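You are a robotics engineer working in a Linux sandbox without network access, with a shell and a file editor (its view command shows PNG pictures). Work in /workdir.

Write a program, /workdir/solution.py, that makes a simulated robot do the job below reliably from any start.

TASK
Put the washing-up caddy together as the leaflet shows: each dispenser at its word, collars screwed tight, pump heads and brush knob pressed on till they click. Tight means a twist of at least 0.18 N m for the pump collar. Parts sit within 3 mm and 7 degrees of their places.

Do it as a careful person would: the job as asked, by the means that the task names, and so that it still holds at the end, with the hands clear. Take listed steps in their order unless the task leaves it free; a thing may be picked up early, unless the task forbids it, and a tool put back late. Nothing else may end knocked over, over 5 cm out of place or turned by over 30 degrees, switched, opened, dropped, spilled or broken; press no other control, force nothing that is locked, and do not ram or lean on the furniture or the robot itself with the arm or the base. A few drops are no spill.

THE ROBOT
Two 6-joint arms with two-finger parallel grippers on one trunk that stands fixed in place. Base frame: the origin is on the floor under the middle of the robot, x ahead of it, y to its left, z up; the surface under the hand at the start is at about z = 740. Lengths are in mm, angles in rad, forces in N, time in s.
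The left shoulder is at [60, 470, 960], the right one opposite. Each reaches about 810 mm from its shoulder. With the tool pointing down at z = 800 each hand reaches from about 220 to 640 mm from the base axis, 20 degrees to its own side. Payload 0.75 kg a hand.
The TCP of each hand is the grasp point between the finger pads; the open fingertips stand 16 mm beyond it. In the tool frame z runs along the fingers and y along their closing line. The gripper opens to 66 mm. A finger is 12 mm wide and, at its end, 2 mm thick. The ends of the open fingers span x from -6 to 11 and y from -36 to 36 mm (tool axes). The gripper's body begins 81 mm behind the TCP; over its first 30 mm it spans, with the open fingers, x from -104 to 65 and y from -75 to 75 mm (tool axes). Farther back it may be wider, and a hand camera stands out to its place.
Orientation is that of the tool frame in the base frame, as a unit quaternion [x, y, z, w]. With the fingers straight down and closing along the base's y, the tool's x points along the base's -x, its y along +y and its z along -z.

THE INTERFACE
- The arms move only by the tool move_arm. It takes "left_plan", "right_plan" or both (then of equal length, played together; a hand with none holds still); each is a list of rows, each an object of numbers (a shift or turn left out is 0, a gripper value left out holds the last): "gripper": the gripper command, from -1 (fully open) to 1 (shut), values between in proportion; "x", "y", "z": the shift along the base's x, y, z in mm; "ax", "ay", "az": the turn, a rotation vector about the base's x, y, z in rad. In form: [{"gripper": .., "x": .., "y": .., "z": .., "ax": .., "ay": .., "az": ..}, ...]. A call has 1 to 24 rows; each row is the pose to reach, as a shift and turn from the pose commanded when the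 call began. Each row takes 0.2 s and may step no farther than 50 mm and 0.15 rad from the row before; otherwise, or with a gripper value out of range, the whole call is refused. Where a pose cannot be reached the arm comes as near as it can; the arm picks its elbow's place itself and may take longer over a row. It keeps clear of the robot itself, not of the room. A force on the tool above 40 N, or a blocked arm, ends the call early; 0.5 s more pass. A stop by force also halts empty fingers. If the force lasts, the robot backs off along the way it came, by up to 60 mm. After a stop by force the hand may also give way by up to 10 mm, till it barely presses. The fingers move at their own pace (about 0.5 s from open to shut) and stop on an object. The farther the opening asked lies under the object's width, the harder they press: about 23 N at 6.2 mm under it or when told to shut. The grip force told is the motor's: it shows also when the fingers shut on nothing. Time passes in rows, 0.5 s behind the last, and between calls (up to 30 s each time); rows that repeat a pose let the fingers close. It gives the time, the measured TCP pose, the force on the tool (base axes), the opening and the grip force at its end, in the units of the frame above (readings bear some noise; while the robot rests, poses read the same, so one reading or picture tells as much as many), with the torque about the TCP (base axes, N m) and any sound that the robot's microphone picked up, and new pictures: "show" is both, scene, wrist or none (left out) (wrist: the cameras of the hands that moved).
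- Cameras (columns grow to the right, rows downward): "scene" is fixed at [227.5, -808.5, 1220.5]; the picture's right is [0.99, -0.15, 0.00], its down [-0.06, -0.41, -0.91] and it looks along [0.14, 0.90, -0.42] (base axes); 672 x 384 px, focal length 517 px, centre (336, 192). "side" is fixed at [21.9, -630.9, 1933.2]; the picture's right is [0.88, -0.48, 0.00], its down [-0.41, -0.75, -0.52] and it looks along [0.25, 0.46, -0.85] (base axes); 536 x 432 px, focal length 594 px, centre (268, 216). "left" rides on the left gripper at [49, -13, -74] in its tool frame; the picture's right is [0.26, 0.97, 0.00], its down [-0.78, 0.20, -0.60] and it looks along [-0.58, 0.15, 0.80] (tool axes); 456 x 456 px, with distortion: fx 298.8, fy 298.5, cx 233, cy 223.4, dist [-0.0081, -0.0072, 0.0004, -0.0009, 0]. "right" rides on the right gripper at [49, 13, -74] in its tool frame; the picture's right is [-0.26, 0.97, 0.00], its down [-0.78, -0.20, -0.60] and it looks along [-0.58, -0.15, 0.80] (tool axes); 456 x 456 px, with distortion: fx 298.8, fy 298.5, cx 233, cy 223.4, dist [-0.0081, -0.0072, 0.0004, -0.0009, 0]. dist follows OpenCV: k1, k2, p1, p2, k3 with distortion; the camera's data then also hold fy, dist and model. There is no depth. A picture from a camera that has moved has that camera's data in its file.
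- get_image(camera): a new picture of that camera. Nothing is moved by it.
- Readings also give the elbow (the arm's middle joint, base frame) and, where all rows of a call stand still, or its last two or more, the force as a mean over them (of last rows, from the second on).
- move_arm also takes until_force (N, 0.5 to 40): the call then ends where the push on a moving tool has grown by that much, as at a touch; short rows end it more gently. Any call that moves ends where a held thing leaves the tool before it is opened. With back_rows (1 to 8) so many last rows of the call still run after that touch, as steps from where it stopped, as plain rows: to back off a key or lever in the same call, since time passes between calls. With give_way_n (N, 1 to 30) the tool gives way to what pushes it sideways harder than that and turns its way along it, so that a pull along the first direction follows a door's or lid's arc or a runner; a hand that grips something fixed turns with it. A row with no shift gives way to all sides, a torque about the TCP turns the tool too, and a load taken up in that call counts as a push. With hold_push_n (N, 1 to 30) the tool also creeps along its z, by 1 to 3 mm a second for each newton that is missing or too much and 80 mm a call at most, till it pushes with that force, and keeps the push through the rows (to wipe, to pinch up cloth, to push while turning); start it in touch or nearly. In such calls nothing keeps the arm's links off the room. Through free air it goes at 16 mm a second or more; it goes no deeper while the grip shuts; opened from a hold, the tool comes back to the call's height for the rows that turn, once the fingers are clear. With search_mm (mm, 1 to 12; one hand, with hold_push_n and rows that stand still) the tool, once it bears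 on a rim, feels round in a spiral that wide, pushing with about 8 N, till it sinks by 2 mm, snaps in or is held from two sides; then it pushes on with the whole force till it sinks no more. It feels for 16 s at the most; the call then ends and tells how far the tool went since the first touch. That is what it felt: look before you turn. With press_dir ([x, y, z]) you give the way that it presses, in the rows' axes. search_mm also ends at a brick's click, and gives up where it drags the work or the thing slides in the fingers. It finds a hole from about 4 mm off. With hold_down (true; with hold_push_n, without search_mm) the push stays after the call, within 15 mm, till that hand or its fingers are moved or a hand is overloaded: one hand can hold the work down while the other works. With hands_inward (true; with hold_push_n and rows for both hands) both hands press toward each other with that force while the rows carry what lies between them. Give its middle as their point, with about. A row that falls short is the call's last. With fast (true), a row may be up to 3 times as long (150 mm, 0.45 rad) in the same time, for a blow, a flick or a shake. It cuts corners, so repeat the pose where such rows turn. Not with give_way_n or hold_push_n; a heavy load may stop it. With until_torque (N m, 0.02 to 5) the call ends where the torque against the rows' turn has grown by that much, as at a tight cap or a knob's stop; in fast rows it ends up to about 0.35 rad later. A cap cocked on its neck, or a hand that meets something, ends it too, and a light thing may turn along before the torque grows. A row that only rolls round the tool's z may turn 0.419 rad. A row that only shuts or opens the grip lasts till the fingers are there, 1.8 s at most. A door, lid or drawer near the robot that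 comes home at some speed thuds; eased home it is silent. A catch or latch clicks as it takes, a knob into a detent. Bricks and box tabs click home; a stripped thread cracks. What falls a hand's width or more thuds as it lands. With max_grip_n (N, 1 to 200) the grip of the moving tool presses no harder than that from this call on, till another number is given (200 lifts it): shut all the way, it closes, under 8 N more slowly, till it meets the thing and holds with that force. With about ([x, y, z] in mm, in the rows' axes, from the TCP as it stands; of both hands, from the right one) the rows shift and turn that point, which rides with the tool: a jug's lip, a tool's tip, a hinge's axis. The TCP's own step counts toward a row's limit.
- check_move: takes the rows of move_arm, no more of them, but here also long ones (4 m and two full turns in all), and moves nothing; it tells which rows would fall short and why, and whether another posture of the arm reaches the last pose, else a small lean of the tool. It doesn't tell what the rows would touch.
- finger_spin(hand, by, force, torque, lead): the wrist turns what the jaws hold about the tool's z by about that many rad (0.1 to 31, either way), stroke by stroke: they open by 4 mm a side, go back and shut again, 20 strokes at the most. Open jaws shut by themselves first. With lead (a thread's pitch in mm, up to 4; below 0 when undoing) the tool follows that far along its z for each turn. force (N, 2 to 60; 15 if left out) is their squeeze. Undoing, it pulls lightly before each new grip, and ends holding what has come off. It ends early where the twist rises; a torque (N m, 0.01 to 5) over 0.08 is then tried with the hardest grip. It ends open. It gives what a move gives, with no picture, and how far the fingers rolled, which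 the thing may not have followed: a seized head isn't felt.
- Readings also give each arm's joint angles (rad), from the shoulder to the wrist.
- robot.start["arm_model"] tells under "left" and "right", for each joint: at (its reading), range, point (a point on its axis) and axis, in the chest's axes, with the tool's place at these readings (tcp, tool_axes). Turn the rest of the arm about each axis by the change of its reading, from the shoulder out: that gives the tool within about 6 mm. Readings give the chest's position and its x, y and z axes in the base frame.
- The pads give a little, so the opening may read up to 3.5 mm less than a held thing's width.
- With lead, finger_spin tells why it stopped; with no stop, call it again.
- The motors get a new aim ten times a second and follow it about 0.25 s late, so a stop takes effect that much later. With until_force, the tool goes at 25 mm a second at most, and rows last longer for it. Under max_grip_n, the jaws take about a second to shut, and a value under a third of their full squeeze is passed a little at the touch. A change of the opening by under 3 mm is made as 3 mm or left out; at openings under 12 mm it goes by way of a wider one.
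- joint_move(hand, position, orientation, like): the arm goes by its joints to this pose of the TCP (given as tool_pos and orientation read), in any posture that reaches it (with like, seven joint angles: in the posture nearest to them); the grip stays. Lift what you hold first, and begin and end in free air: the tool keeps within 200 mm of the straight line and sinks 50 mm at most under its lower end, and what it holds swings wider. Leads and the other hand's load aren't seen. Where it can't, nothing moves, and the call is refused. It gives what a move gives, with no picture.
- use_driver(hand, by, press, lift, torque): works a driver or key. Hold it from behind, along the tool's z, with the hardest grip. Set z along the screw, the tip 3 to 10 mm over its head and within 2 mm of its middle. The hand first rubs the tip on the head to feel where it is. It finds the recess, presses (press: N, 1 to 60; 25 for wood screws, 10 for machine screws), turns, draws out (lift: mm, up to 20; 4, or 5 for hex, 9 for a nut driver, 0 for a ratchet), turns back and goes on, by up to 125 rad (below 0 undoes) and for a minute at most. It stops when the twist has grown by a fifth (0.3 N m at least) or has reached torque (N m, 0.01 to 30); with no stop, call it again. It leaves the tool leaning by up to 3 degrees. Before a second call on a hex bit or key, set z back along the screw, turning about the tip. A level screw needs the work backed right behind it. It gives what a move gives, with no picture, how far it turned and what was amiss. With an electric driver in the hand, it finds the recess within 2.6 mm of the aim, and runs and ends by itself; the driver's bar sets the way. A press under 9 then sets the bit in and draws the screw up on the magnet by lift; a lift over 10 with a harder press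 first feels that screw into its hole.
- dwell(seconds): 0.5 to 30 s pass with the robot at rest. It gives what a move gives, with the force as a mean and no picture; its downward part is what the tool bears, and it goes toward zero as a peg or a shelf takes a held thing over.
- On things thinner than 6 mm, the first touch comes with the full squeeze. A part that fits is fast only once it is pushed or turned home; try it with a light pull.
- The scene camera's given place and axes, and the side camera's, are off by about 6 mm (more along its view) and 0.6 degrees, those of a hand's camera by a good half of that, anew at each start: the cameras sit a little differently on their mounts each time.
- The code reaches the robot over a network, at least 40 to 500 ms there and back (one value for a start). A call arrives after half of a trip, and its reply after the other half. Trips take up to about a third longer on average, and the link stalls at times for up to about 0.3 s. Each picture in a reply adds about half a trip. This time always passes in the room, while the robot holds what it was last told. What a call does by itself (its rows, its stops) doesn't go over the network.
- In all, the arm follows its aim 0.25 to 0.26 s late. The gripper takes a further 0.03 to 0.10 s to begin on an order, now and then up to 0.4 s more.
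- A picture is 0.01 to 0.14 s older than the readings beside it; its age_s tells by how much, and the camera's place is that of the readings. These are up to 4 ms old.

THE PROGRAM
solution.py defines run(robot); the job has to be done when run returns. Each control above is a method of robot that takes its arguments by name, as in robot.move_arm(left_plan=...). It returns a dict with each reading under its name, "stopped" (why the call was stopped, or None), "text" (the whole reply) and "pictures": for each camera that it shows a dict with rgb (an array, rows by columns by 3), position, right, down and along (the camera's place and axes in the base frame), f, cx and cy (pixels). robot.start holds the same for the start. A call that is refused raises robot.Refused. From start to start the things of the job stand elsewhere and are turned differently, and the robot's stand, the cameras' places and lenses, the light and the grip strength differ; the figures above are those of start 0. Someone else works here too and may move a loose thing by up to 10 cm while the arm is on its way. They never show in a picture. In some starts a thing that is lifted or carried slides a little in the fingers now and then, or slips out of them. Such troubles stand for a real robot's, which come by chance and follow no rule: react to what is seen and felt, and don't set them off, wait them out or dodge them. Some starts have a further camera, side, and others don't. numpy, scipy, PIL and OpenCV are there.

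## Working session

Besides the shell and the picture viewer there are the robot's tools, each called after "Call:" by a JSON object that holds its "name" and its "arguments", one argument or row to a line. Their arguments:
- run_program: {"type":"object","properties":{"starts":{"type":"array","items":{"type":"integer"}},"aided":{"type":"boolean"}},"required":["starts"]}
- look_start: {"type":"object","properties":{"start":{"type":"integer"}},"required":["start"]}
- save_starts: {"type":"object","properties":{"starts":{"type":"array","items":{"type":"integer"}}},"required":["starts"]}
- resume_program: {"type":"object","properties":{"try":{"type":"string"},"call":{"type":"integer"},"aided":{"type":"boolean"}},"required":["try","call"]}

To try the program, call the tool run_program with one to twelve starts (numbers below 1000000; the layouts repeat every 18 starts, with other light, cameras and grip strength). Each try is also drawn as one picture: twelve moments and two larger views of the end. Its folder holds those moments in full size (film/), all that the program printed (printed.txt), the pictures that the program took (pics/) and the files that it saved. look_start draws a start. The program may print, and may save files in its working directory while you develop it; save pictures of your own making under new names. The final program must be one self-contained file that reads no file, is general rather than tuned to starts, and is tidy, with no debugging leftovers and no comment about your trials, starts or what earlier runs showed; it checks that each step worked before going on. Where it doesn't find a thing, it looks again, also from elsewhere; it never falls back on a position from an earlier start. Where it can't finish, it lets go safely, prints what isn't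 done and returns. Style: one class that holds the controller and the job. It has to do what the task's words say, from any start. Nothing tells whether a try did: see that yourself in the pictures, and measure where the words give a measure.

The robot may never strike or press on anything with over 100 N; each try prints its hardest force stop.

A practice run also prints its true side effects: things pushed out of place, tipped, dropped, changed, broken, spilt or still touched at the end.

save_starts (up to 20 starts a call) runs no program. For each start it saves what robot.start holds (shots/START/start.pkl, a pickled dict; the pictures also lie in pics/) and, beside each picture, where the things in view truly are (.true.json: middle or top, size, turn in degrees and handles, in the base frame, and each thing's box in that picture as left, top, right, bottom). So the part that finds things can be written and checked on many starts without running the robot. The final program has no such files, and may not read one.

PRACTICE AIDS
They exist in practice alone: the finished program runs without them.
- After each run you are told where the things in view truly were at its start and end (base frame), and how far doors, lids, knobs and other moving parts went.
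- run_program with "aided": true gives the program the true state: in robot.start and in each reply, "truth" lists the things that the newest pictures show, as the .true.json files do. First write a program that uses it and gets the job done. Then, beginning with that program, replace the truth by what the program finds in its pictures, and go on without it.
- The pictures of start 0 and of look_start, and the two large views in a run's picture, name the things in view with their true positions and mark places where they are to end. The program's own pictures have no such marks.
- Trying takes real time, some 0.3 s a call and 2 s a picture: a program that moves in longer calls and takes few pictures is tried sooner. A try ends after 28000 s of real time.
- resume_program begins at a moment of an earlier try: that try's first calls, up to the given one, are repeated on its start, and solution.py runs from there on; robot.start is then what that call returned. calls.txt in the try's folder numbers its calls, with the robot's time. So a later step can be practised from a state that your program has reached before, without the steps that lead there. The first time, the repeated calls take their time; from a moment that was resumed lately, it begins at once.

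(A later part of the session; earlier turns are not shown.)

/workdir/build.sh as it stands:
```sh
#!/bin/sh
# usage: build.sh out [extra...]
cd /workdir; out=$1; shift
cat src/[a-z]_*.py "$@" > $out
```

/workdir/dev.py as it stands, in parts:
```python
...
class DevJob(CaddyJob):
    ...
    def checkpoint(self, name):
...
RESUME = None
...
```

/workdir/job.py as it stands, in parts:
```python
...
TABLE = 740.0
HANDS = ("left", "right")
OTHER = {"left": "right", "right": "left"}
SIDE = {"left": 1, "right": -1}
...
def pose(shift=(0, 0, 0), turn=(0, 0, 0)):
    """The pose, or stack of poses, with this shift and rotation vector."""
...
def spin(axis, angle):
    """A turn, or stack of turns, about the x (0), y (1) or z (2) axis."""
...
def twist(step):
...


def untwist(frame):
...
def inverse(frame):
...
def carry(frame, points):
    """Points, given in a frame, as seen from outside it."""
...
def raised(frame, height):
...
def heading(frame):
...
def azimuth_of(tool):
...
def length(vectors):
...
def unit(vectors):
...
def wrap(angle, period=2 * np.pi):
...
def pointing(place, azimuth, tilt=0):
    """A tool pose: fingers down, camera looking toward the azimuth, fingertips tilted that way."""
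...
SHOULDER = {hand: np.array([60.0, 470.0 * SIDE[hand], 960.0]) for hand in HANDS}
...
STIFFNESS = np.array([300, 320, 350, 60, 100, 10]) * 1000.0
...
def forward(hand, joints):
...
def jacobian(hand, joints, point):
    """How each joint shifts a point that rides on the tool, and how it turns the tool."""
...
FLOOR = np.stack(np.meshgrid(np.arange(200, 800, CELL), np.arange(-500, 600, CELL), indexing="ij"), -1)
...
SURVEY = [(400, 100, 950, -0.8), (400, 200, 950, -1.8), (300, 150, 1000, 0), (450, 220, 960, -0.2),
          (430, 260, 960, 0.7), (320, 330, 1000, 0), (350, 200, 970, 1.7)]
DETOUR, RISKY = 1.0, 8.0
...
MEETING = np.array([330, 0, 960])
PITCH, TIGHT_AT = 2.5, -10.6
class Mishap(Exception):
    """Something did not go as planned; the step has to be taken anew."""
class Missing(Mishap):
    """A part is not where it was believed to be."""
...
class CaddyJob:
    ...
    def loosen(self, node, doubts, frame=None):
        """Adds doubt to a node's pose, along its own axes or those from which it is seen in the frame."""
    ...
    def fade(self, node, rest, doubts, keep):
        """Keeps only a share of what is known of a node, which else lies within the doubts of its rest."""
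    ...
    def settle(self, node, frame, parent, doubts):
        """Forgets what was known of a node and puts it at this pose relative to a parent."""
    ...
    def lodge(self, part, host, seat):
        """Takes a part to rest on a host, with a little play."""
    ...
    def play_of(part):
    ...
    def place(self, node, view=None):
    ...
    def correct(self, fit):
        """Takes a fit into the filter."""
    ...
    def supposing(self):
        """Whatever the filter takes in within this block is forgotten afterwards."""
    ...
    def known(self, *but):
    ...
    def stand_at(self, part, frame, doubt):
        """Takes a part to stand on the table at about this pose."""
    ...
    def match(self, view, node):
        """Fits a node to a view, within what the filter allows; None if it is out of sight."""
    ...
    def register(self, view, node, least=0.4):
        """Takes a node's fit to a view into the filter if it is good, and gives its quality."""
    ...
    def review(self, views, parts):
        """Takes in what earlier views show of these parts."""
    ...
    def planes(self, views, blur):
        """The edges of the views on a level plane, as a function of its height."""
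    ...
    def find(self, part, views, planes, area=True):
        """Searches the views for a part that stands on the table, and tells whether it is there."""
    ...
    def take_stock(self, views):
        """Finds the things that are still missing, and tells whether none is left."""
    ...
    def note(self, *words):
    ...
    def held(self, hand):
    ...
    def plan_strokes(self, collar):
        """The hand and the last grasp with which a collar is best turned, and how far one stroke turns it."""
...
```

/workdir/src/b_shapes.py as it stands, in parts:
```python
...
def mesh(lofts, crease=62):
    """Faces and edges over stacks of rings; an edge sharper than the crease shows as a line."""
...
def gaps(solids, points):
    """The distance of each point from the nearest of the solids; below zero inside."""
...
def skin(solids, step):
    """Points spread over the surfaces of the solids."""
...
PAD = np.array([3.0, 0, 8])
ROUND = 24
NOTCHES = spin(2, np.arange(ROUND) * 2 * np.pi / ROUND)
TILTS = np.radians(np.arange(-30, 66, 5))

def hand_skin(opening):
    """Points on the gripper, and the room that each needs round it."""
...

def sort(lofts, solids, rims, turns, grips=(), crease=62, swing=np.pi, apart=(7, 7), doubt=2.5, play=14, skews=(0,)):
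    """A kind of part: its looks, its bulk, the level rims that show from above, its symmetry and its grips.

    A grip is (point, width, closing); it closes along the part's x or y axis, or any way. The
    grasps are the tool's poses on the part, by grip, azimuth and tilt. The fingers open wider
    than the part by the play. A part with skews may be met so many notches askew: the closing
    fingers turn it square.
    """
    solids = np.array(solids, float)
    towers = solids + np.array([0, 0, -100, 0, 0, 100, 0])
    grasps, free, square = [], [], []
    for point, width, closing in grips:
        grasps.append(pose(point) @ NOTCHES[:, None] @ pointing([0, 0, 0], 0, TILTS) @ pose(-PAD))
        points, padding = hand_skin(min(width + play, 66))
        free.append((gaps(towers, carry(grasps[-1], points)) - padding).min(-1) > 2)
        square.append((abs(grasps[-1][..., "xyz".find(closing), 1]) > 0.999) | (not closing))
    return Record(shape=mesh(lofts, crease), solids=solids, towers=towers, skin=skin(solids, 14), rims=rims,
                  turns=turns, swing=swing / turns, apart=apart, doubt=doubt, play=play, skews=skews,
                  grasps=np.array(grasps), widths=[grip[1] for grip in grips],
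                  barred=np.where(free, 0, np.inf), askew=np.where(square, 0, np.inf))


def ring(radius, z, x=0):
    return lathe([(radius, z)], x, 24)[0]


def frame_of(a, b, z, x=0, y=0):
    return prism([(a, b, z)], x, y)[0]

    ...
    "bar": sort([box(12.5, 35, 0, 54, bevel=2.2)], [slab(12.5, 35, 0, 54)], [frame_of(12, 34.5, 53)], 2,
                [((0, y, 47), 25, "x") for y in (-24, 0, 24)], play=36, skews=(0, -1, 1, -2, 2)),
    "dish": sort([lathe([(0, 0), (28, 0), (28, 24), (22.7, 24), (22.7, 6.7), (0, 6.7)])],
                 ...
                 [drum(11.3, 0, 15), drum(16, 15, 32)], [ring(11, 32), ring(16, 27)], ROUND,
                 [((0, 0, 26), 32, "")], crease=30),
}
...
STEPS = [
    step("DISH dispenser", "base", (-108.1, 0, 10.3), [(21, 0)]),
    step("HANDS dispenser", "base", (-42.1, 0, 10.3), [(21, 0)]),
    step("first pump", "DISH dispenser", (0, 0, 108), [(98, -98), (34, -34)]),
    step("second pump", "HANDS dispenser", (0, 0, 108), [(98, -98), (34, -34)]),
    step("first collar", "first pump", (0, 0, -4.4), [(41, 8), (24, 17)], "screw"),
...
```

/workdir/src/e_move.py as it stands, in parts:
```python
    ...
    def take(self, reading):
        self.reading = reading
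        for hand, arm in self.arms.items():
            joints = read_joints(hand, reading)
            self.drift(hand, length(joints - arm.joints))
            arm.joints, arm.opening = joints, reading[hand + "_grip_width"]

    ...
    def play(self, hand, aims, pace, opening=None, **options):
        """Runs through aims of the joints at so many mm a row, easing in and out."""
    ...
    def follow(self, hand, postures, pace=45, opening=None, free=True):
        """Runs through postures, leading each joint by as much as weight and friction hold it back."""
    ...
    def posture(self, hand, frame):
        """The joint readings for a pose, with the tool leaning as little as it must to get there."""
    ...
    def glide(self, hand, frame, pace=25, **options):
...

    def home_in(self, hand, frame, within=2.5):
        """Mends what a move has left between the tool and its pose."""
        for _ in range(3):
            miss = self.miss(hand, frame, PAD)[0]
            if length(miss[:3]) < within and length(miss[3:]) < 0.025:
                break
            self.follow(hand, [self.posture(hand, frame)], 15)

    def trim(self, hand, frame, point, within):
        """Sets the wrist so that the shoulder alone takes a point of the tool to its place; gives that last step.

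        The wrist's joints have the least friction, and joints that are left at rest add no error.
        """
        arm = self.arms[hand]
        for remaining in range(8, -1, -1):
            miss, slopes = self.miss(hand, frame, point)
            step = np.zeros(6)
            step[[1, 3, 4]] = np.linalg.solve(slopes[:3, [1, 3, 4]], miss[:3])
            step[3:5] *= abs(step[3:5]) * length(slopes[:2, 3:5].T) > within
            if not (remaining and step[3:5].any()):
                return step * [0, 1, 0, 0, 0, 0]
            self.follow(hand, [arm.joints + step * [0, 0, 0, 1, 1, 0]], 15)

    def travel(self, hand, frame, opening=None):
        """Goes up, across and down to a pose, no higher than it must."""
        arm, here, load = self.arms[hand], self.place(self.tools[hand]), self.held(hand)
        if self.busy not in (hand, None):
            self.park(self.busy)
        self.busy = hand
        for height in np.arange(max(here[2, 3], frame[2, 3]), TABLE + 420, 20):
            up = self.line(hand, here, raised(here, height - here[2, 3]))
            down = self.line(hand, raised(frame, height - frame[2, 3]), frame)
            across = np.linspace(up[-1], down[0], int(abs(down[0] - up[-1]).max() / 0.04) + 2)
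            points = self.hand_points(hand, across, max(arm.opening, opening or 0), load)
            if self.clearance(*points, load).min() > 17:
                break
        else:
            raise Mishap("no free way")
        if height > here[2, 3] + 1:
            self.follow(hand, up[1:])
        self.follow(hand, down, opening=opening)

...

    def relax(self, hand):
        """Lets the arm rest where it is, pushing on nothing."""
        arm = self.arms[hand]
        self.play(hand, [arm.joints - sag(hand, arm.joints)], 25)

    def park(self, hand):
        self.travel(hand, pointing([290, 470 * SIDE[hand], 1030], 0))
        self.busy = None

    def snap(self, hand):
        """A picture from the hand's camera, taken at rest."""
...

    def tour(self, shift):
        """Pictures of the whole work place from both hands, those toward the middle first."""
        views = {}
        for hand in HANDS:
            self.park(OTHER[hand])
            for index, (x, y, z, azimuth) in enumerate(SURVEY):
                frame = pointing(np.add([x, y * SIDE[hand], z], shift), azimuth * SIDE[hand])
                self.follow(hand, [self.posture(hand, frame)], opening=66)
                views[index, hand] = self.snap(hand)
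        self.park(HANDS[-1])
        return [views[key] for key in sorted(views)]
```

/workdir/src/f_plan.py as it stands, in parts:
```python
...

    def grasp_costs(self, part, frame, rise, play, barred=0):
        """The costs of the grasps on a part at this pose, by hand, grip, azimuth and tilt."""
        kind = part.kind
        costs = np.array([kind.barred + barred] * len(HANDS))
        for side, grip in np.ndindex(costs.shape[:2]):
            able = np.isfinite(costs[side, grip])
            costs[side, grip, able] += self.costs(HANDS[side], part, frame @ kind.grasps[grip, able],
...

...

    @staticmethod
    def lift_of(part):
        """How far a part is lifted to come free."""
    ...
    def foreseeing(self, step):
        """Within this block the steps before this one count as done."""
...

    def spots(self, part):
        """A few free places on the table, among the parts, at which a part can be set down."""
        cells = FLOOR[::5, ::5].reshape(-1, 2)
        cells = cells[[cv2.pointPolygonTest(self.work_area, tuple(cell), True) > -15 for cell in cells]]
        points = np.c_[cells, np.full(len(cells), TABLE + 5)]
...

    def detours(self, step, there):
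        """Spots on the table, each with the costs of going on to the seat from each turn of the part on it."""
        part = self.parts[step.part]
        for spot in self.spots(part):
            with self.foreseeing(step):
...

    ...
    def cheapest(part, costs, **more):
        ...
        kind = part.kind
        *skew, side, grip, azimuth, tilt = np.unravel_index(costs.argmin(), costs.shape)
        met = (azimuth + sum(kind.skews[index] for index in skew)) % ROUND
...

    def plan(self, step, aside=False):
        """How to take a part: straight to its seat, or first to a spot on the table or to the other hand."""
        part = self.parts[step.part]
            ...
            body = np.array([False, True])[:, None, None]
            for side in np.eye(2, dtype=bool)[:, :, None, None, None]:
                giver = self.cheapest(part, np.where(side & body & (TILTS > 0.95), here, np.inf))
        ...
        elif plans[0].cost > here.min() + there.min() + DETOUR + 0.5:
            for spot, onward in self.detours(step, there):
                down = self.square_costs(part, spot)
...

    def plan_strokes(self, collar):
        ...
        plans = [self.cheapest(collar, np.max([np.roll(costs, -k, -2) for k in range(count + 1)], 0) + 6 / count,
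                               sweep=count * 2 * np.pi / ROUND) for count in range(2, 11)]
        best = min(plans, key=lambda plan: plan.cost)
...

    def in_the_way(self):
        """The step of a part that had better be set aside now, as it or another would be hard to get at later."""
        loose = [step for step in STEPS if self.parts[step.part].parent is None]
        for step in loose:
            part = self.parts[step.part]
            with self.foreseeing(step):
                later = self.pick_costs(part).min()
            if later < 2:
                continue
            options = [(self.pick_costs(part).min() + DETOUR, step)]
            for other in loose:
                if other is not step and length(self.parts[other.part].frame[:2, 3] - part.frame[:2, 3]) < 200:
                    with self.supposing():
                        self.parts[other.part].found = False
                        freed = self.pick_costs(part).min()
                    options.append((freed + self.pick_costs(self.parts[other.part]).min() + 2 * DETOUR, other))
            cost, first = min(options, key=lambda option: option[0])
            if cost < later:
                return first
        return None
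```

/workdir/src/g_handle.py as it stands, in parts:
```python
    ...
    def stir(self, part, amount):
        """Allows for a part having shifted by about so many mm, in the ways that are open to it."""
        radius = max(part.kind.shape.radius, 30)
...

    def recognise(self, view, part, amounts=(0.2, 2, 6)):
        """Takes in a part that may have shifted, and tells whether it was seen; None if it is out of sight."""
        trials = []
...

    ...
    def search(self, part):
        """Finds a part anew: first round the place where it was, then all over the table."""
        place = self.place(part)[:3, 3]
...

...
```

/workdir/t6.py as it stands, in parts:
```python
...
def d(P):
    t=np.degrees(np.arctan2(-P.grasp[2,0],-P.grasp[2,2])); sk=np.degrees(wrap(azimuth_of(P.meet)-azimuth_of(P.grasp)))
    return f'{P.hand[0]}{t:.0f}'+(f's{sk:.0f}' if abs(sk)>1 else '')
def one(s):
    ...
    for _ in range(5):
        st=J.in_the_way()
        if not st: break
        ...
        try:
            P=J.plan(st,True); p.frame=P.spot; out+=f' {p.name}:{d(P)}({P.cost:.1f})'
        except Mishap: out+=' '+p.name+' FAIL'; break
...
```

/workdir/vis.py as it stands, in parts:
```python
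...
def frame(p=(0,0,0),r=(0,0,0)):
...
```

```bash
cd /workdir; cat > sub.py <<'E'
def sub(f,a,b):
    f='/workdir/src/'+f if '/' not in f else f
    s=open(f).read(); assert s.count(a)==1,(f,a[:70],s.count(a)); open(f,'w').write(s.replace(a,b))
def between(f,a,z,b):
    f='/workdir/src/'+f if '/' not in f else f
    s=open(f).read(); assert s.count(a)==1,(f,a,s.count(a)); i=s.index(a); j=s.index(z,i+1) if z else len(s); open(f,'w').write(s[:i]+b+s[j:])
E
python - <<'E'
from sub import *
between('b_shapes.py','def sort(','def ring(','''def sort(lofts, solids, rims, turns, grips=(), crease=62, swing=np.pi, apart=(7, 7), doubt=2.5, play=14,
         skews=(0,), rolls=(0,)):
    """A kind of part: its looks, its bulk, the level rims that show from above, its symmetry and its grips.

    A grip is (point, width, closing); it closes along the part's x or y axis, or any way. The
    grasps are the tool's poses on the part, by slant, grip, azimuth and tilt. In all slants but
    the first the fingers, wider than the part by the play, meet it skewed or rolled by some
    notches, and turn it square as they close.
    """
    solids = np.array(solids, float)
    towers = solids + np.array([0, 0, -100, 0, 0, 100, 0])
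    slants = [(skew, roll) for skew in skews for roll in rolls]
    grasps = np.zeros((len(slants), len(grips), ROUND, len(TILTS), 4, 4))
    handicaps = np.full(grasps.shape[:4], np.inf)
    for slant, grip in np.ndindex(grasps.shape[:2]):
        (skew, roll), (point, width, closing) = slants[slant], grips[grip]
        level = pose(point) @ NOTCHES[:, None] @ spin(2, skew * NOTCH) @ spin(0, roll * NOTCH)
        grasps[slant, grip] = level @ pointing([0, 0, 0], 0, TILTS) @ pose(-PAD)
        square = (abs(NOTCHES[:, "xyz".find(closing), 1]) > 0.999) | (not closing)
        points, padding = hand_skin(min(width + play, 66))
        free = (gaps(towers, carry(grasps[slant, grip, square], points)) - padding).min(-1) > 2
        handicaps[slant, grip, square] = np.where(free, 0.7 * abs(skew) + 2 * abs(roll), np.inf)
    return Record(shape=mesh(lofts, crease), solids=solids, towers=towers, skin=skin(solids, 14), rims=rims,
                  turns=turns, swing=swing / turns, apart=apart, doubt=doubt, play=play,
                  grasps=grasps, handicaps=handicaps, widths=[grip[1] for grip in grips])


''')
sub('b_shapes.py',"NOTCHES = spin(2, np.arange(ROUND) * 2 * np.pi / ROUND)\n","NOTCH = 2 * np.pi / ROUND\nNOTCHES = spin(2, np.arange(ROUND) * NOTCH)\n")
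sub('b_shapes.py',"play=36, skews=(0, -1, 1, -2, 2)),","play=36, skews=(0, -1, 1, -2, 2), rolls=(0, -1, 1)),")
sub('b_shapes.py','''[((0, 0, 26), 32, "")], crease=30),''','''[((0, 0, 26), 32, "")], crease=30, play=18, rolls=(0, -1, 1)),''')
f='f_plan.py'
between(f,'    def grasp_costs(','    @staticmethod\n    def lift_of','''    def grasp_costs(self, part, frame, rise, play, slants=1):
        """The costs of the grasps on a part at this pose, by hand, slant, grip, azimuth and tilt."""
        kind = part.kind
        costs = np.array([kind.handicaps[:slants]] * len(HANDS))
        for side, slant, grip in np.ndindex(costs.shape[:3]):
            able = np.isfinite(costs[side, slant, grip])
            costs[side, slant, grip, able] += self.costs(HANDS[side], part, frame @ kind.grasps[slant, grip, able],
                                                         min(kind.widths[grip] + play, 66), rise)
        return costs

    def square_costs(self, part, frame):
        return self.grasp_costs(part, frame, self.lift_of(part), part.kind.play)

    def pick_costs(self, part):
        return self.grasp_costs(part, self.place(part), self.lift_of(part), part.kind.play, None)

    def seat_costs(self, step):
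        """The costs of the grasps for putting a part on its seat, whichever way round is best."""
        part = self.parts[step.part]
        with self.foreseeing(step):
            goal = self.place(self.parts[step.host]) @ step.seat
            costs = self.grasp_costs(part, goal, step.mouths[0][0] + 25, step.play)
        return np.min([np.roll(costs, k, -2) for k in range(0, ROUND, ROUND // part.kind.turns)], 0)

''')
between(f,'        *skew, side, grip','    def plan(','''        side, slant, grip, azimuth, tilt = np.unravel_index(costs.argmin(), costs.shape)
        grasp, meet = kind.grasps[[0, slant], grip, azimuth, tilt]
        return Record(**dict(dict(cost=costs.min(), hand=HANDS[side], width=kind.widths[grip], grasp=grasp, meet=meet,
                                  spot=None, taker=None), **more))

''')
sub(f,'np.eye(2, dtype=bool)[:, :, None, None, None]','np.eye(2, dtype=bool).reshape(2, 2, 1, 1, 1, 1)')
sub(f,'sweep=count * 2 * np.pi / ROUND)','sweep=count * NOTCH)')
sub(f,'''    def spots(self, part):
        """A few free places on the table, among the parts, at which a part can be set down."""
        cells = FLOOR[::5, ::5].reshape(-1, 2)
''','''    def spots(self, part, shunned):
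        """A few free places on the table, among the parts but not near the shunned ones, for setting a part down."""
        cells = FLOOR[::5, ::5].reshape(-1, 2)
        for other in shunned:
            cells = cells[length(cells - other.frame[:2, 3]) > 200]
''')
sub(f,'def detours(self, step, there):','def detours(self, step, there, shunned=()):')
sub(f,'for spot in self.spots(part):','for spot in self.spots(part, shunned):')
sub(f,'''    def plan(self, step, aside=False):
        """How to take a part: straight to its seat, or first to a spot on the table or to the other hand."""''','''    def plan(self, step, aside=False, shunned=()):
        """How to take a part: straight to its seat, or first aside to a spot on the table, or to the other hand."""''')
sub(f,'self.detours(step, there):','self.detours(step, there, shunned):')
between(f,'    def in_the_way(',None,'''    def in_the_way(self):
        """The step of a part that had better be set aside now, and the parts that it would keep the hands from."""
        loose = [step for step in STEPS if self.parts[step.part].parent is None]
        for step in loose:
            part = self.parts[step.part]
            with self.foreseeing(step):
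                later = self.pick_costs(part).min()
            if later < 2:
                continue
            options = [(self.pick_costs(part).min() + DETOUR, step, [])]
            for other in loose:
                neighbour = self.parts[other.part]
                if 0 < length(neighbour.frame[:2, 3] - part.frame[:2, 3]) < 190:
                    with self.supposing():
                        neighbour.found = False
                        freed = self.pick_costs(part).min()
                    options.append((freed + self.pick_costs(neighbour).min() + 2 * DETOUR, other, [part]))
            cost, first, shunned = min(options, key=lambda option: option[0])
            if cost < later:
                return first, shunned
        return None, []
''')
s=open('t6.py').read()
s=s.replace("st=J.in_the_way()","st,sh=J.in_the_way()").replace("J.plan(st,True)","J.plan(st,True,sh)")
s=s.replace("+(f's{sk:.0f}' if abs(sk)>1 else '')","+(f's{sk:.0f}' if abs(sk)>1 else '')+('R' if abs(P.meet[2,1])>.1 else '')")
open('t6.py','w').write(s)
E
export OMP_NUM_THREADS=1 OPENBLAS_NUM_THREADS=1; timeout 560 python t6.py "[3,6,8,9,10,11,12,14,17]"
```

```text
 3 tidy: 1s
    dis:l20(0.5) dis:l30(1.1) pum:r35(1.4) pum:r20(0.8) col:l20(1.4)[l30/90] col:r15(1.2)[r25/120] hea:l35(2.8) hea:r15(1.1) gri:l0>r10(2.5) pum:r40s-30R(8.8) soa:r0(1.7) dis:r0(1.3) bru:r0(0.8) kno:r10(0.3) 4s
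 6 tidy: 2s
    dis:l10(0.3) dis:l25(0.8) pum:r35(1.4) pum:r25(0.7) col:l15(1.1)[l20/120] col:r15(1.2)[r25/105] hea:r30(1.9) hea:r-20(1.4) gri:l60>r10(7.1) pum:l5>r-30(4.5) soa:l40>r0(5.9) dis:r20(3.7) bru:r0(0.8) kno:r5(0.4) 5s
 8 tidy: soap:l30s-30(6.5) 3s
    dis:l5(0.1) dis:l15(0.3) pum:r55=l30(3.5) pum:r40(1.9) col:l5(0.8)[l0/150] col:l15(1.1)[l20/120] hea:r0>l5(2.6) hea:r10>l15(3.4) gri:l50(4.0) pum:l35(3.5) soa:r-10(2.2) dis:r0(1.6) bru:r5(0.9) kno:r30(1.2) 6s
 9 tidy: HANDS dispenser:l25(2.3) knob:l40R(7.7) 5s
    dis:l10(0.2) dis:l20(0.4) pum:r55=l30(3.4) pum:r45(2.2) col:l10(1.1)[l15/135] col:l20(1.4)[l20/90] hea:l20(1.8) hea:l20(1.2) gri:l-5>r50(4.9) pum:l-30s15(4.3) soa:r30(3.4) dis:r0(1.4) bru:r5(0.9) kno:r10(0.2) 7s
10 tidy: knob:r40R(6.8) 3s
    dis:l40(1.9) dis:l30(1.1) pum:r15(0.4) pum:r25(0.8) col:l45(3.2)[r5/150] col:l30(2.1)[r20/90] hea:r5(0.8) hea:l0>r20(3.1) gri:l-30(2.0) pum:l-30(3.0) soa:r30s30>l5(6.6) dis:r0>l10(2.9) bru:r-5>l10(2.3) kno:l10(0.2) 10s
11 tidy: HANDS dispenser:l40(3.4) grid:l35(26.7) 2s
    dis:l20(0.5) dis:r15(0.4) pum:r35(1.4) pum:r25(0.7) col:l20(1.4)[l30/90] col:r20(1.3)[r25/120] hea:r30(2.0) hea:r15(1.1) gri:l15>r10(2.9) pum:l5>r-30(4.9) soa:r30s-30R(7.6) dis:r0(1.3) bru:r0(0.7) kno:r20(0.8) 5s
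12 tidy: knob:r55(7.4) 3s
    dis:l15>r10(1.9) dis:l30(1.2) pum:r15(0.4) pum:r25(0.8) col:r25(1.6)[r5/150] col:r20(1.3)[r25/120] hea:r5(0.8) hea:r15(1.4) gri:l35(2.1) pum:l-30(2.9) soa:r0>l10(3.4) dis:r-5>l5(2.9) bru:r-5>l5(2.0) kno:l5(0.2) 8s
14 tidy: soap:l-30s-30R(9.7) knob:r45R(8.3) 3s
    dis:l10(0.1) dis:l15(0.4) pum:r55=l30(3.4) pum:r55=l30(3.4) col:l5(1.0)[l10/150] col:l15(1.3)[l20/105] hea:l10(0.9) hea:r15>l15(3.7) gri:l-5>l50(4.7) pum:l-30s15(4.0) soa:l-30(3.2) dis:r20(2.4) bru:r20(1.6) kno:r20(0.7) 6s
17 tidy: (pump block?) 1s
    dis:l5(0.0) dis:l5(0.1) pum:r55=l30(3.1) pum:r55=l30(3.1) col:l0(0.7)[l0/150] col:l-5(0.9)[l0/150] hea:l5(0.7) hea:l5(0.6) gri:l-5(2.4) pum:l-30s30(5.1) soa:r0>l5(3.2) dis:r10(2.0) bru:r15(1.2) kno:l30(1.4) 3s
```

```bash
cd /workdir; cat > src/g_look.py <<'E'

    # ------------------------------------------------------------ looking closely

    def lineage(self, part):
        """What a part stands on, from the table up, and the part itself."""
        return self.lineage(part.parent) + [part] if part in self.parts.values() else []

    def stir(self, part, amount):
        """Allows for a part having shifted by about so many mm, in the ways that are open to it."""
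        radius = max(part.kind.shape.radius, 30)
        swing = 0 if part.kind.turns == ROUND else 1 / radius
        if part.parent is None:
            self.loosen(part, amount * np.array([1, 1, 0.02, 0, 0, swing]))
        elif part.parent in self.tools.values():
            self.loosen(part, amount * np.array([1, 0.3, 1, 0.008, 0.025, 0.015]), pose(-PAD) @ part.frame)
        elif part.rest is not None and amount < 2:
            self.fade(part, part.rest, self.play_of(part), np.exp(-amount))
        else:
            self.loosen(part, amount * np.array([1, 1, 1, 0.3 / radius, 0.3 / radius, swing]))

    def recognise(self, view, part, amounts=(0.2, 2, 6), least=0.35):
        """Takes in a part that may have shifted, and tells whether it was seen; None if it is out of sight."""
        trials = []
        for amount in amounts:
            with self.supposing():
                self.stir(part, amount)
                fit = self.match(view, part)
            if fit:
                trials.append((fit.quality - 0.04 * len(trials), amount, fit))
                if fit.quality > 0.62:
                    break
        if not trials:
            return None
        _, amount, fit = max(trials, key=lambda trial: trial[0])
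        self.note("  see", part.name, np.array([t[2].quality for t in trials]), fit.count, fit.motion * [1, 1, 1, 57, 57, 57])
        if fit.quality > least:
            self.stir(part, amount)
            self.correct(fit)
        return bool(fit.quality > least)

    def look(self, hand, part=None):
        """Takes a picture to place the hand's load anew, and a part with all that it stands on."""
        view, load, lineage = self.snap(hand), self.held(hand), self.lineage(part)
        if load and self.recognise(view, load) is False:
            raise Missing(load)
        seen = [self.recognise(view, node) for node in lineage]
        if seen and seen[-1] is False:
            raise Missing(lineage[0] if seen[0] is False else part)
        for other in self.known(self.parts["leaflet"], *lineage):
            if other.parent is None:
                self.stir(other, 0.2)
                self.register(view, other, 0.5)

    def free_hand(self, place):
        """The nearer of the empty hands."""
        return min(HANDS, key=lambda hand: length(place - SHOULDER[hand]) + 1000 * bool(self.held(hand)))

    def circle(self, place):
        """Pictures of a place from several sides."""
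        hand, views = self.free_hand(place), []
        ahead = unit((place - SHOULDER[hand]) * [1, 1, 0])
        for step, turn in ((-120, 0), (-30, 0.7), (50, 0), (-30, -0.7)):
            spot = [*(place + step * ahead)[:2], TABLE + 210]
            self.travel(hand, pointing(spot, np.arctan2(ahead[1], ahead[0]) + turn), 66)
            views.append(self.snap(hand))
        return views

    def search(self, part):
        """Finds a part anew: first round the place where it was, then all over the table."""
        was = self.place(part)
        views = self.circle(was[:3, 3])
        self.review(views, self.known())
        if part.parent and sum(bool(self.recognise(view, part, (6,), 0.5)) for view in views) > 1:
            part.found = True
            return
        if not self.find(part, views, self.planes(views, 1.2), length(FLOOR - was[:2, 3]) < 170):
            views = self.tour([hand for hand in HANDS if not self.held(hand)], self.random.uniform(-20, 20, 3))
            self.review(views, self.known())
            if not self.find(part, views, self.planes(views, 1.2)):
                raise Mishap(f"the {part.name} is nowhere to be seen")
        turn = heading(was) - heading(part.frame)
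        self.stand_at(part, part.frame @ spin(2, turn - wrap(turn, 2 * np.pi / part.kind.turns)), 2)
E
rm src/g_handle.py; cat > src/h_handle.py <<'E'

    # ------------------------------------------------------------ handling

    def pass_to(self, part, parent, frame=None):
        """Lets a part ride on another parent from now on."""
        frame = inverse(self.place(parent)) @ self.place(part) if frame is None else frame
        self.settle(part, frame, parent, [0.5, 0.5, 0.5, 0.008, 0.008, 0.008])

    def close_on(self, hand, part, width):
        self.grip(hand, 0)
        self.note("  width", self.arms[hand].opening, width, self.reading[hand + "_grip_force"])
        if not -4.5 < self.arms[hand].opening - width < 3:
            raise Mishap(f"the {part.name} is not between the fingers")

    def seize(self, part, plan):
        """Closes the fingers on a part, after two looks from above."""
        hand, tool = plan.hand, self.tools[plan.hand]
        depth = carry(self.place(part), part.kind.skin)[:, 2].max() - (self.place(part) @ plan.meet)[2, 3] + 16

        def above(height):
            return raised(self.place(part) @ plan.meet, height)

        self.stir(part, 1.5)
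        self.travel(hand, above(depth + 45), min(plan.width + part.kind.play, 66))
        self.look(hand, part)
        self.glide(hand, above(depth + 5))
        self.look(hand, part)
        self.home_in(hand, above(depth + 5))
        self.glide(hand, above(0), 12, free=False)
        self.note("  grasp miss", untwist(inverse(above(0)) @ self.place(tool)) * [1, 1, 1, 57, 57, 57])
        self.close_on(hand, part, plan.width)
        miss = untwist(inverse(above(0)) @ self.place(tool)) * [1, 0, 1, 0, 1, 0]
        self.pass_to(part, tool, inverse(plan.grasp @ twist(miss)))
        self.stir(part, 1)
        part.width = plan.width

    def pick(self, part, plan):
        self.seize(part, plan)
        self.glide(plan.hand, raised(self.place(self.tools[plan.hand]), self.lift_of(part)), 15)
        self.look(plan.hand)

    def let_go(self, hand, parent, play):
        """Opens the fingers and draws the hand up, clear of what it held."""
        part, tool = self.held(hand), self.tools[hand]
        self.pass_to(part, parent)
        self.grip(hand, min(part.width + play, 66))
        top = carry(self.place(part), part.kind.skin)[:, 2].max()
        self.glide(hand, raised(self.place(tool), top + 25 - self.place(tool)[2, 3]), 15)

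    def set_down(self, hand, spot):
        """Stands the load on the table."""
        part = self.held(hand)
        self.travel(hand, raised(spot, 20) @ inverse(part.frame))
        self.look(hand)
        self.home_in(hand, raised(spot, 20) @ inverse(part.frame), 4)
        self.glide(hand, raised(spot, -2) @ inverse(part.frame), 8, free=False)
        self.note("  down", untwist(inverse(spot) @ self.place(part)) * [1, 1, 1, 57, 57, 57])
        self.let_go(hand, None, 14)
        self.stand_at(part, part.frame, 2)
        self.look(hand, part)

    def put_aside(self, hand, step):
        """Stands the load on the spot from which it is best taken anew."""
        part, options = self.held(hand), []
        for spot, onward in self.detours(step, self.seat_costs(step)):
            costs = onward + self.costs(hand, part, spot @ NOTCHES @ inverse(part.frame), part.width + 14, 25)
            options.append((costs.min(), spot @ NOTCHES[costs.argmin()]))
        cost, spot = min(options, key=lambda option: option[0], default=(np.inf, None))
        if cost == np.inf:
            raise Mishap("there is no place to set down the " + part.name)
        self.set_down(hand, spot)

    def hand_over(self, part, plan):
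        """Passes a pump to the other hand, which takes it by the stem."""
        giver, taker = plan.hand, plan.taker
        grasp = inverse(part.frame)
        self.travel(giver, pose(MEETING) @ spin(2, -1.3 * SIDE[giver] - azimuth_of(grasp)) @ grasp)
        self.look(giver)
        turn = 1.3 * SIDE[giver] - azimuth_of(self.place(part) @ taker.grasp)
        taker.grasp = taker.meet = spin(2, turn) @ taker.grasp
        self.busy = None
        self.seize(part, taker)
        self.busy = giver
        self.grip(giver, 40)
        self.glide(giver, self.place(self.tools[giver]) @ pose([0, 0, -70]))
        self.park(giver)
        self.look(taker.hand)

    # ------------------------------------------------------------ joining

    def offset(self, step, seat):
        """How far a step's part is from a seat on its host."""
        return untwist(inverse(self.place(self.parts[step.host]) @ seat) @ self.place(self.parts[step.part]))

    def over(self, step, seat, height):
        """The tool's pose that holds a step's part so high over a seat."""
        return self.place(self.parts[step.host]) @ raised(seat, height) @ inverse(self.parts[step.part].frame)

    def easiest(self, hand, step):
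        """Of the turns on the seat that look alike, the one that suits the present grasp best; None if none does."""
        part = self.held(hand)
        seats = step.seat @ NOTCHES[::ROUND // part.kind.turns]
        costs = self.costs(hand, part, self.over(step, seats, 0), part.width + step.play, step.mouths[0][0] + 20)
        self.note("  easiest", costs.min())
        return seats[costs.argmin()] if costs.min() < np.inf else None

    def thread(self, hand, step, seat, height, level):
        """Lowers the load into a mouth. While it lands on the rim, it looks anew and aims a little differently."""
        part, host, arm = self.parts[step.part], self.parts[step.host], self.arms[hand]
        for attempt in range(8):
            self.glide(hand, self.over(step, seat, height + 5), 10)
            for _ in range(3):
                self.look(hand, host)
                self.note("  off", (self.offset(step, seat) - [0, 0, height + 5, 0, 0, 0]) * [1, 1, 1, 57, 57, 57])
                if not self.home_in(hand, self.over(step, seat, height + 5)):
                    break
            aside = 0.7 * np.sqrt(max(attempt - 1, 0)) * np.array([np.cos(2.4 * attempt), np.sin(2.4 * attempt), 0])
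            last = self.trim(hand, pose(aside) @ self.over(step, seat, height - 1), carry(part.frame, [0, 0, level]))
            self.follow(hand, [arm.joints + [0, last + 0.009, 0, 0, 0, 0]], 5, free=False)
            self.note("  entered", attempt, (self.offset(step, seat) - [0, 0, height, 0, 0, 0]) * [1, 1, 1, 57, 57, 57])
            if self.offset(step, seat)[2] < height - 2.5:
                return
        raise Mishap(f"the {part.name} does not go in")

    def press(self, hand, step, seat):
        """Pushes the load straight down, harder and harder, till it clicks."""
        arm, part = self.arms[hand], self.held(hand)
        aim, slopes = arm.aim, jacobian(hand, arm.joints, (forward(hand, arm.joints) @ part.frame)[:3, 3])
        for force in range(4, 34, 4):
            self.note("  press", force - 4, self.clicked, self.offset(step, seat) * [1, 1, 1, 57, 57, 57], np.array(self.reading[hand + "_force"]))
            if self.clicked:
                break
            self.play(hand, [aim - force * slopes[2] / STIFFNESS], 6)
        self.play(hand, [aim], 6)
        if not self.clicked:
            raise Mishap(f"the {part.name} did not click")

    def insert(self, hand, step, seat):
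        """Brings the load to its seat and lets go of it."""
        part, host = self.parts[step.part], self.parts[step.host]
        for node in self.lineage(host):
            self.stir(node, 1)
        self.travel(hand, self.over(step, seat, step.mouths[0][0] + 30))
        self.look(hand, host)
        self.clicked = False
        for mouth in step.mouths:
            self.thread(hand, step, seat, *mouth)
        self.glide(hand, self.over(step, seat, -3), 8, free=False)
        self.note("  seated", self.offset(step, seat) * [1, 1, 1, 57, 57, 57])
        if step.finish == "press":
            self.press(hand, step, seat)
        self.look(hand, host)
        self.note("  seen", self.offset(step, seat) * [1, 1, 1, 57, 57, 57])
        if self.offset(step, seat)[2] > 4:
            raise Mishap(f"the {part.name} does not go down")
        self.let_go(hand, host, step.play)
        self.pass_to(part, host, part.frame @ inverse(seat) @ step.seat)
        self.stir(part, 1.5)
        self.look(hand, part)

    def in_place(self, step):
        """Whether a step's part was last seen on its seat."""
        part = self.parts[step.part]
        if part.parent is not self.parts[step.host]:
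            return False
        off = self.offset(step, step.seat)
        self.note("  in place?", off * [1, 1, 1, 57, 57, 57])
        return length(off[:3]) < 2.8 and length(off[3:5 if part.kind.turns == ROUND else 6]) < 0.1

    def screw(self, step):
        """Turns a collar, stroke by stroke, till it is down and the fingers slip on it twice."""
        collar = self.parts[step.part]
        plan = self.plan_strokes(collar)
        hand, arc = plan.hand, np.linspace(plan.sweep, 0, 12)

        def round_it(turn, height=0):
            return pose(self.place(collar)[:3, 3] + [0, 0, height]) @ spin(2, turn) @ plan.grasp

        self.travel(hand, round_it(plan.sweep, 60), 42)
        self.look(hand, collar)
        self.glide(hand, round_it(plan.sweep, 18))
        self.look(hand, collar)
        self.glide(hand, round_it(plan.sweep), 12)
        tight = 0
        for stroke in range(int(8 * np.pi / plan.sweep)):
            self.home_in(hand, round_it(plan.sweep))
            self.close_on(hand, collar, plan.width)
            self.follow(hand, [self.posture(hand, round_it(turn, -2.5)) for turn in arc], free=False)
            torque = self.reading[hand + "_wrist_torque"] @ self.place(self.tools[hand])[:3, 2]
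            tight = tight + 1 if abs(torque) > 0.2 else 0
            self.grip(hand, 42)
            sunk = min(PITCH * plan.sweep / 2 / np.pi, collar.rest[2, 3] - TIGHT_AT)
            collar.rest, collar.frame = raised(collar.rest, -sunk), raised(collar.frame, -sunk)
            self.note("  stroke", stroke, round(torque, 2), np.array(self.reading[hand + "_force"]), collar.frame[:3, 3])
            if tight == 2:
                break
            self.follow(hand, [self.posture(hand, round_it(turn)) for turn in arc[::-1]])
            if stroke % 3 == 2:
                self.look(hand, collar)
        self.glide(hand, raised(self.place(self.tools[hand]), 25), 12)
        self.stir(collar, 2)
        self.look(hand, collar)
        self.note("  screwed", tight, collar.frame[:3, 3])
        if collar.frame[2, 3] > TIGHT_AT + 2:
            raise Mishap(f"the {collar.name} is not screwed down")

    # ------------------------------------------------------------ the job

    def survey(self):
        """Looks over the table, from a little elsewhere each time, till all things are found."""
        for shift in ([0, 0, 0], [30, 50, 10], [-30, -40, 30]):
            if self.take_stock(self.tour(HANDS, shift)):
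                return
        raise Mishap("not found: " + ", ".join(part.name for part in self.parts.values() if not part.found))

    def holder(self, part):
        return next((hand for hand in HANDS if self.held(hand) is part), None)

    def make_room(self):
        """Sets aside one part that would be out of reach at its turn; tells whether there is no such part left."""
        for step in STEPS:
            if self.holder(self.parts[step.part]):
                self.put_aside(self.holder(self.parts[step.part]), step)
        step, shunned = self.in_the_way()
        if step:
            self.fetch(step, self.plan(step, True, shunned))
        return step is None

    def fetch(self, step, plan):
        part = self.parts[step.part]
        self.note("plan", part.name, plan.hand, round(plan.cost, 1), "tilt", round(np.degrees(np.arctan2(-plan.grasp[2, 0], -plan.grasp[2, 2]))), "slant", untwist(inverse(plan.grasp) @ plan.meet)[3:] * 57, "spot", None if plan.spot is None else plan.spot[:2, 3], "taker", plan.taker and plan.taker.hand)
        self.pick(part, plan)
        if plan.spot is not None:
            self.set_down(plan.hand, plan.spot)
        elif plan.taker:
            self.hand_over(part, plan)

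    def advance(self, step):
        """Does the next thing that a step needs; tells whether the step is done."""
        part = self.parts[step.part]
        hand = self.holder(part)
        if hand:
            seat = self.easiest(hand, step)
            if seat is None:
                self.put_aside(hand, step)
            else:
                self.insert(hand, step, seat)
        elif part.rest is not None and part.parent is self.parts[step.host]:
            if step.finish == "screw":
                self.screw(step)
            self.done.add(step.part)
        elif self.in_place(step):
            self.lodge(part, part.parent, step.seat)
        else:
            self.fetch(step, self.plan(step))
        return step.part in self.done

    def recover(self, mishap):
        """Backs the hand off after a mishap, and notes what has gone astray."""
        for hand in HANDS:
            load = self.held(hand)
            if load and self.arms[hand].opening < load.width - 4.5:
                self.pass_to(load, None)
                load.found = False
        if isinstance(mishap, Missing) and not self.holder(mishap.part):
            mishap.part.found = False
        if self.busy:
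            if not self.held(self.busy) and self.reading[self.busy + "_grip_force"] > 3:
                self.grip(self.busy, min(self.arms[self.busy].opening + 12, 66))
            self.glide(self.busy, raised(self.place(self.tools[self.busy]), 40), 12)

    def persist(self, action, *arguments):
        """Repeats an action till it tells that it is done, and recovers from mishaps on the way."""
        trouble, mishaps = None, 0
        for _ in range(20):
            try:
                if trouble:
                    self.recover(trouble)
                trouble = None
                for part in self.parts.values():
                    if not part.found:
                        self.search(part)
                if action(*arguments):
                    return
            except Mishap as mishap:
                self.note("MISHAP", mishap)
                trouble, mishaps = mishap, mishaps + 1
                if mishaps > 5:
                    raise
        raise Mishap("no headway")

    def work(self):
        self.survey()
        self.persist(self.make_room)
        for step in STEPS:
            self.persist(self.advance, step)
        self.park(self.busy)
E
python - <<'E'
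from sub import *
f='e_move.py'
sub(f,'''        self.reading = reading
''','''        self.reading = reading
        self.clicked |= "click" in reading["text"]
''')
between(f,'    def home_in(','    def travel(','''    def home_in(self, hand, frame, within=2.5):
        """Mends what a move has left between the tool and its pose, and tells whether there was need."""
        for moves in range(3):
            miss = self.miss(hand, frame, PAD)[0]
            if length(miss[:3]) < within and length(miss[3:]) < 0.025:
                return moves > 0
            self.follow(hand, [self.posture(hand, frame)], 15)
        return True

    def trim(self, hand, frame, point):
        """Sets the wrist so that the shoulder alone takes a point of the tool to its place; gives that last step.

        The wrist's joints have the least friction, and joints that are left at rest add no error.
        """
        arm = self.arms[hand]
        for remaining in range(3, -1, -1):
            miss, slopes = self.miss(hand, frame, point)
            shoulder, *wrist = np.linalg.solve(slopes[:3, [1, 3, 4]], miss[:3])
            wrist = np.clip(wrist, -0.05, 0.05) * (np.abs(wrist) * length(slopes[:2, 3:5].T) > 0.5)
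            if not (remaining and wrist.any()):
                return shoulder
            self.follow(hand, [arm.joints + np.r_[0, 0, 0, wrist, 0]], 15)

''')
between(f,'    def relax(','    def park(','')
between(f,'    def tour(',None,'''    def tour(self, hands, shift):
        """Pictures of the whole work place, those toward the middle first."""
        views = {}
        for hand in hands:
            self.park(OTHER[hand])
            for index, (x, y, z, azimuth) in enumerate(SURVEY):
                self.travel(hand, pointing(np.add([x, y * SIDE[hand], z], shift), azimuth * SIDE[hand]), 66)
                views[index, hand] = self.snap(hand)
        self.park(self.busy)
        return [views[key] for key in sorted(views)]
''')
E
sed -n '/def travel/,/def grip/p' src/e_move.py
```

```text
    def travel(self, hand, frame, opening=None):
        """Goes up, across and down to a pose, no higher than it must."""
        arm, here, load = self.arms[hand], self.place(self.tools[hand]), self.held(hand)
        if self.busy not in (hand, None):
            self.park(self.busy)
        self.busy = hand
        for height in np.arange(max(here[2, 3], frame[2, 3]), TABLE + 420, 20):
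            up = self.line(hand, here, raised(here, height - here[2, 3]))
            down = self.line(hand, raised(frame, height - frame[2, 3]), frame)
            across = np.linspace(up[-1], down[0], int(abs(down[0] - up[-1]).max() / 0.04) + 2)
            points = self.hand_points(hand, across, max(arm.opening, opening or 0), load)
            if self.clearance(*points, load).min() > 17:
                break
        else:
            raise Mishap("no free way")
        if height > here[2, 3] + 1:
            self.follow(hand, up[1:])
        self.follow(hand, down, opening=opening)

    def grip(self, hand, opening):
```

```bash
cd /workdir; cat > x4.py <<'E'
def experiment(J):
    if not RESUME:
        J.survey(); J.checkpoint('survey')
    if not J.done:
        J.persist(J.make_room); J.checkpoint('room')
    for step in STEPS:
        if step.part not in J.done:
            J.persist(J.advance, step); J.checkpoint(step.part)
    J.park(J.busy)
    print('ALL DONE')
E
cat > xc.py <<'E'
def park(self, hand):
    self.travel(hand, pointing([290, 470, 1030] if hand == 'left' else [480, -560, 1040], 0)); self.busy = None
DevJob.park = park
E
./build.sh solution.py dev.py xc.py x4.py; python -m pyflakes solution.py 2>/dev/null | head; python -c "import solution"
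```

```text
(no output)
```

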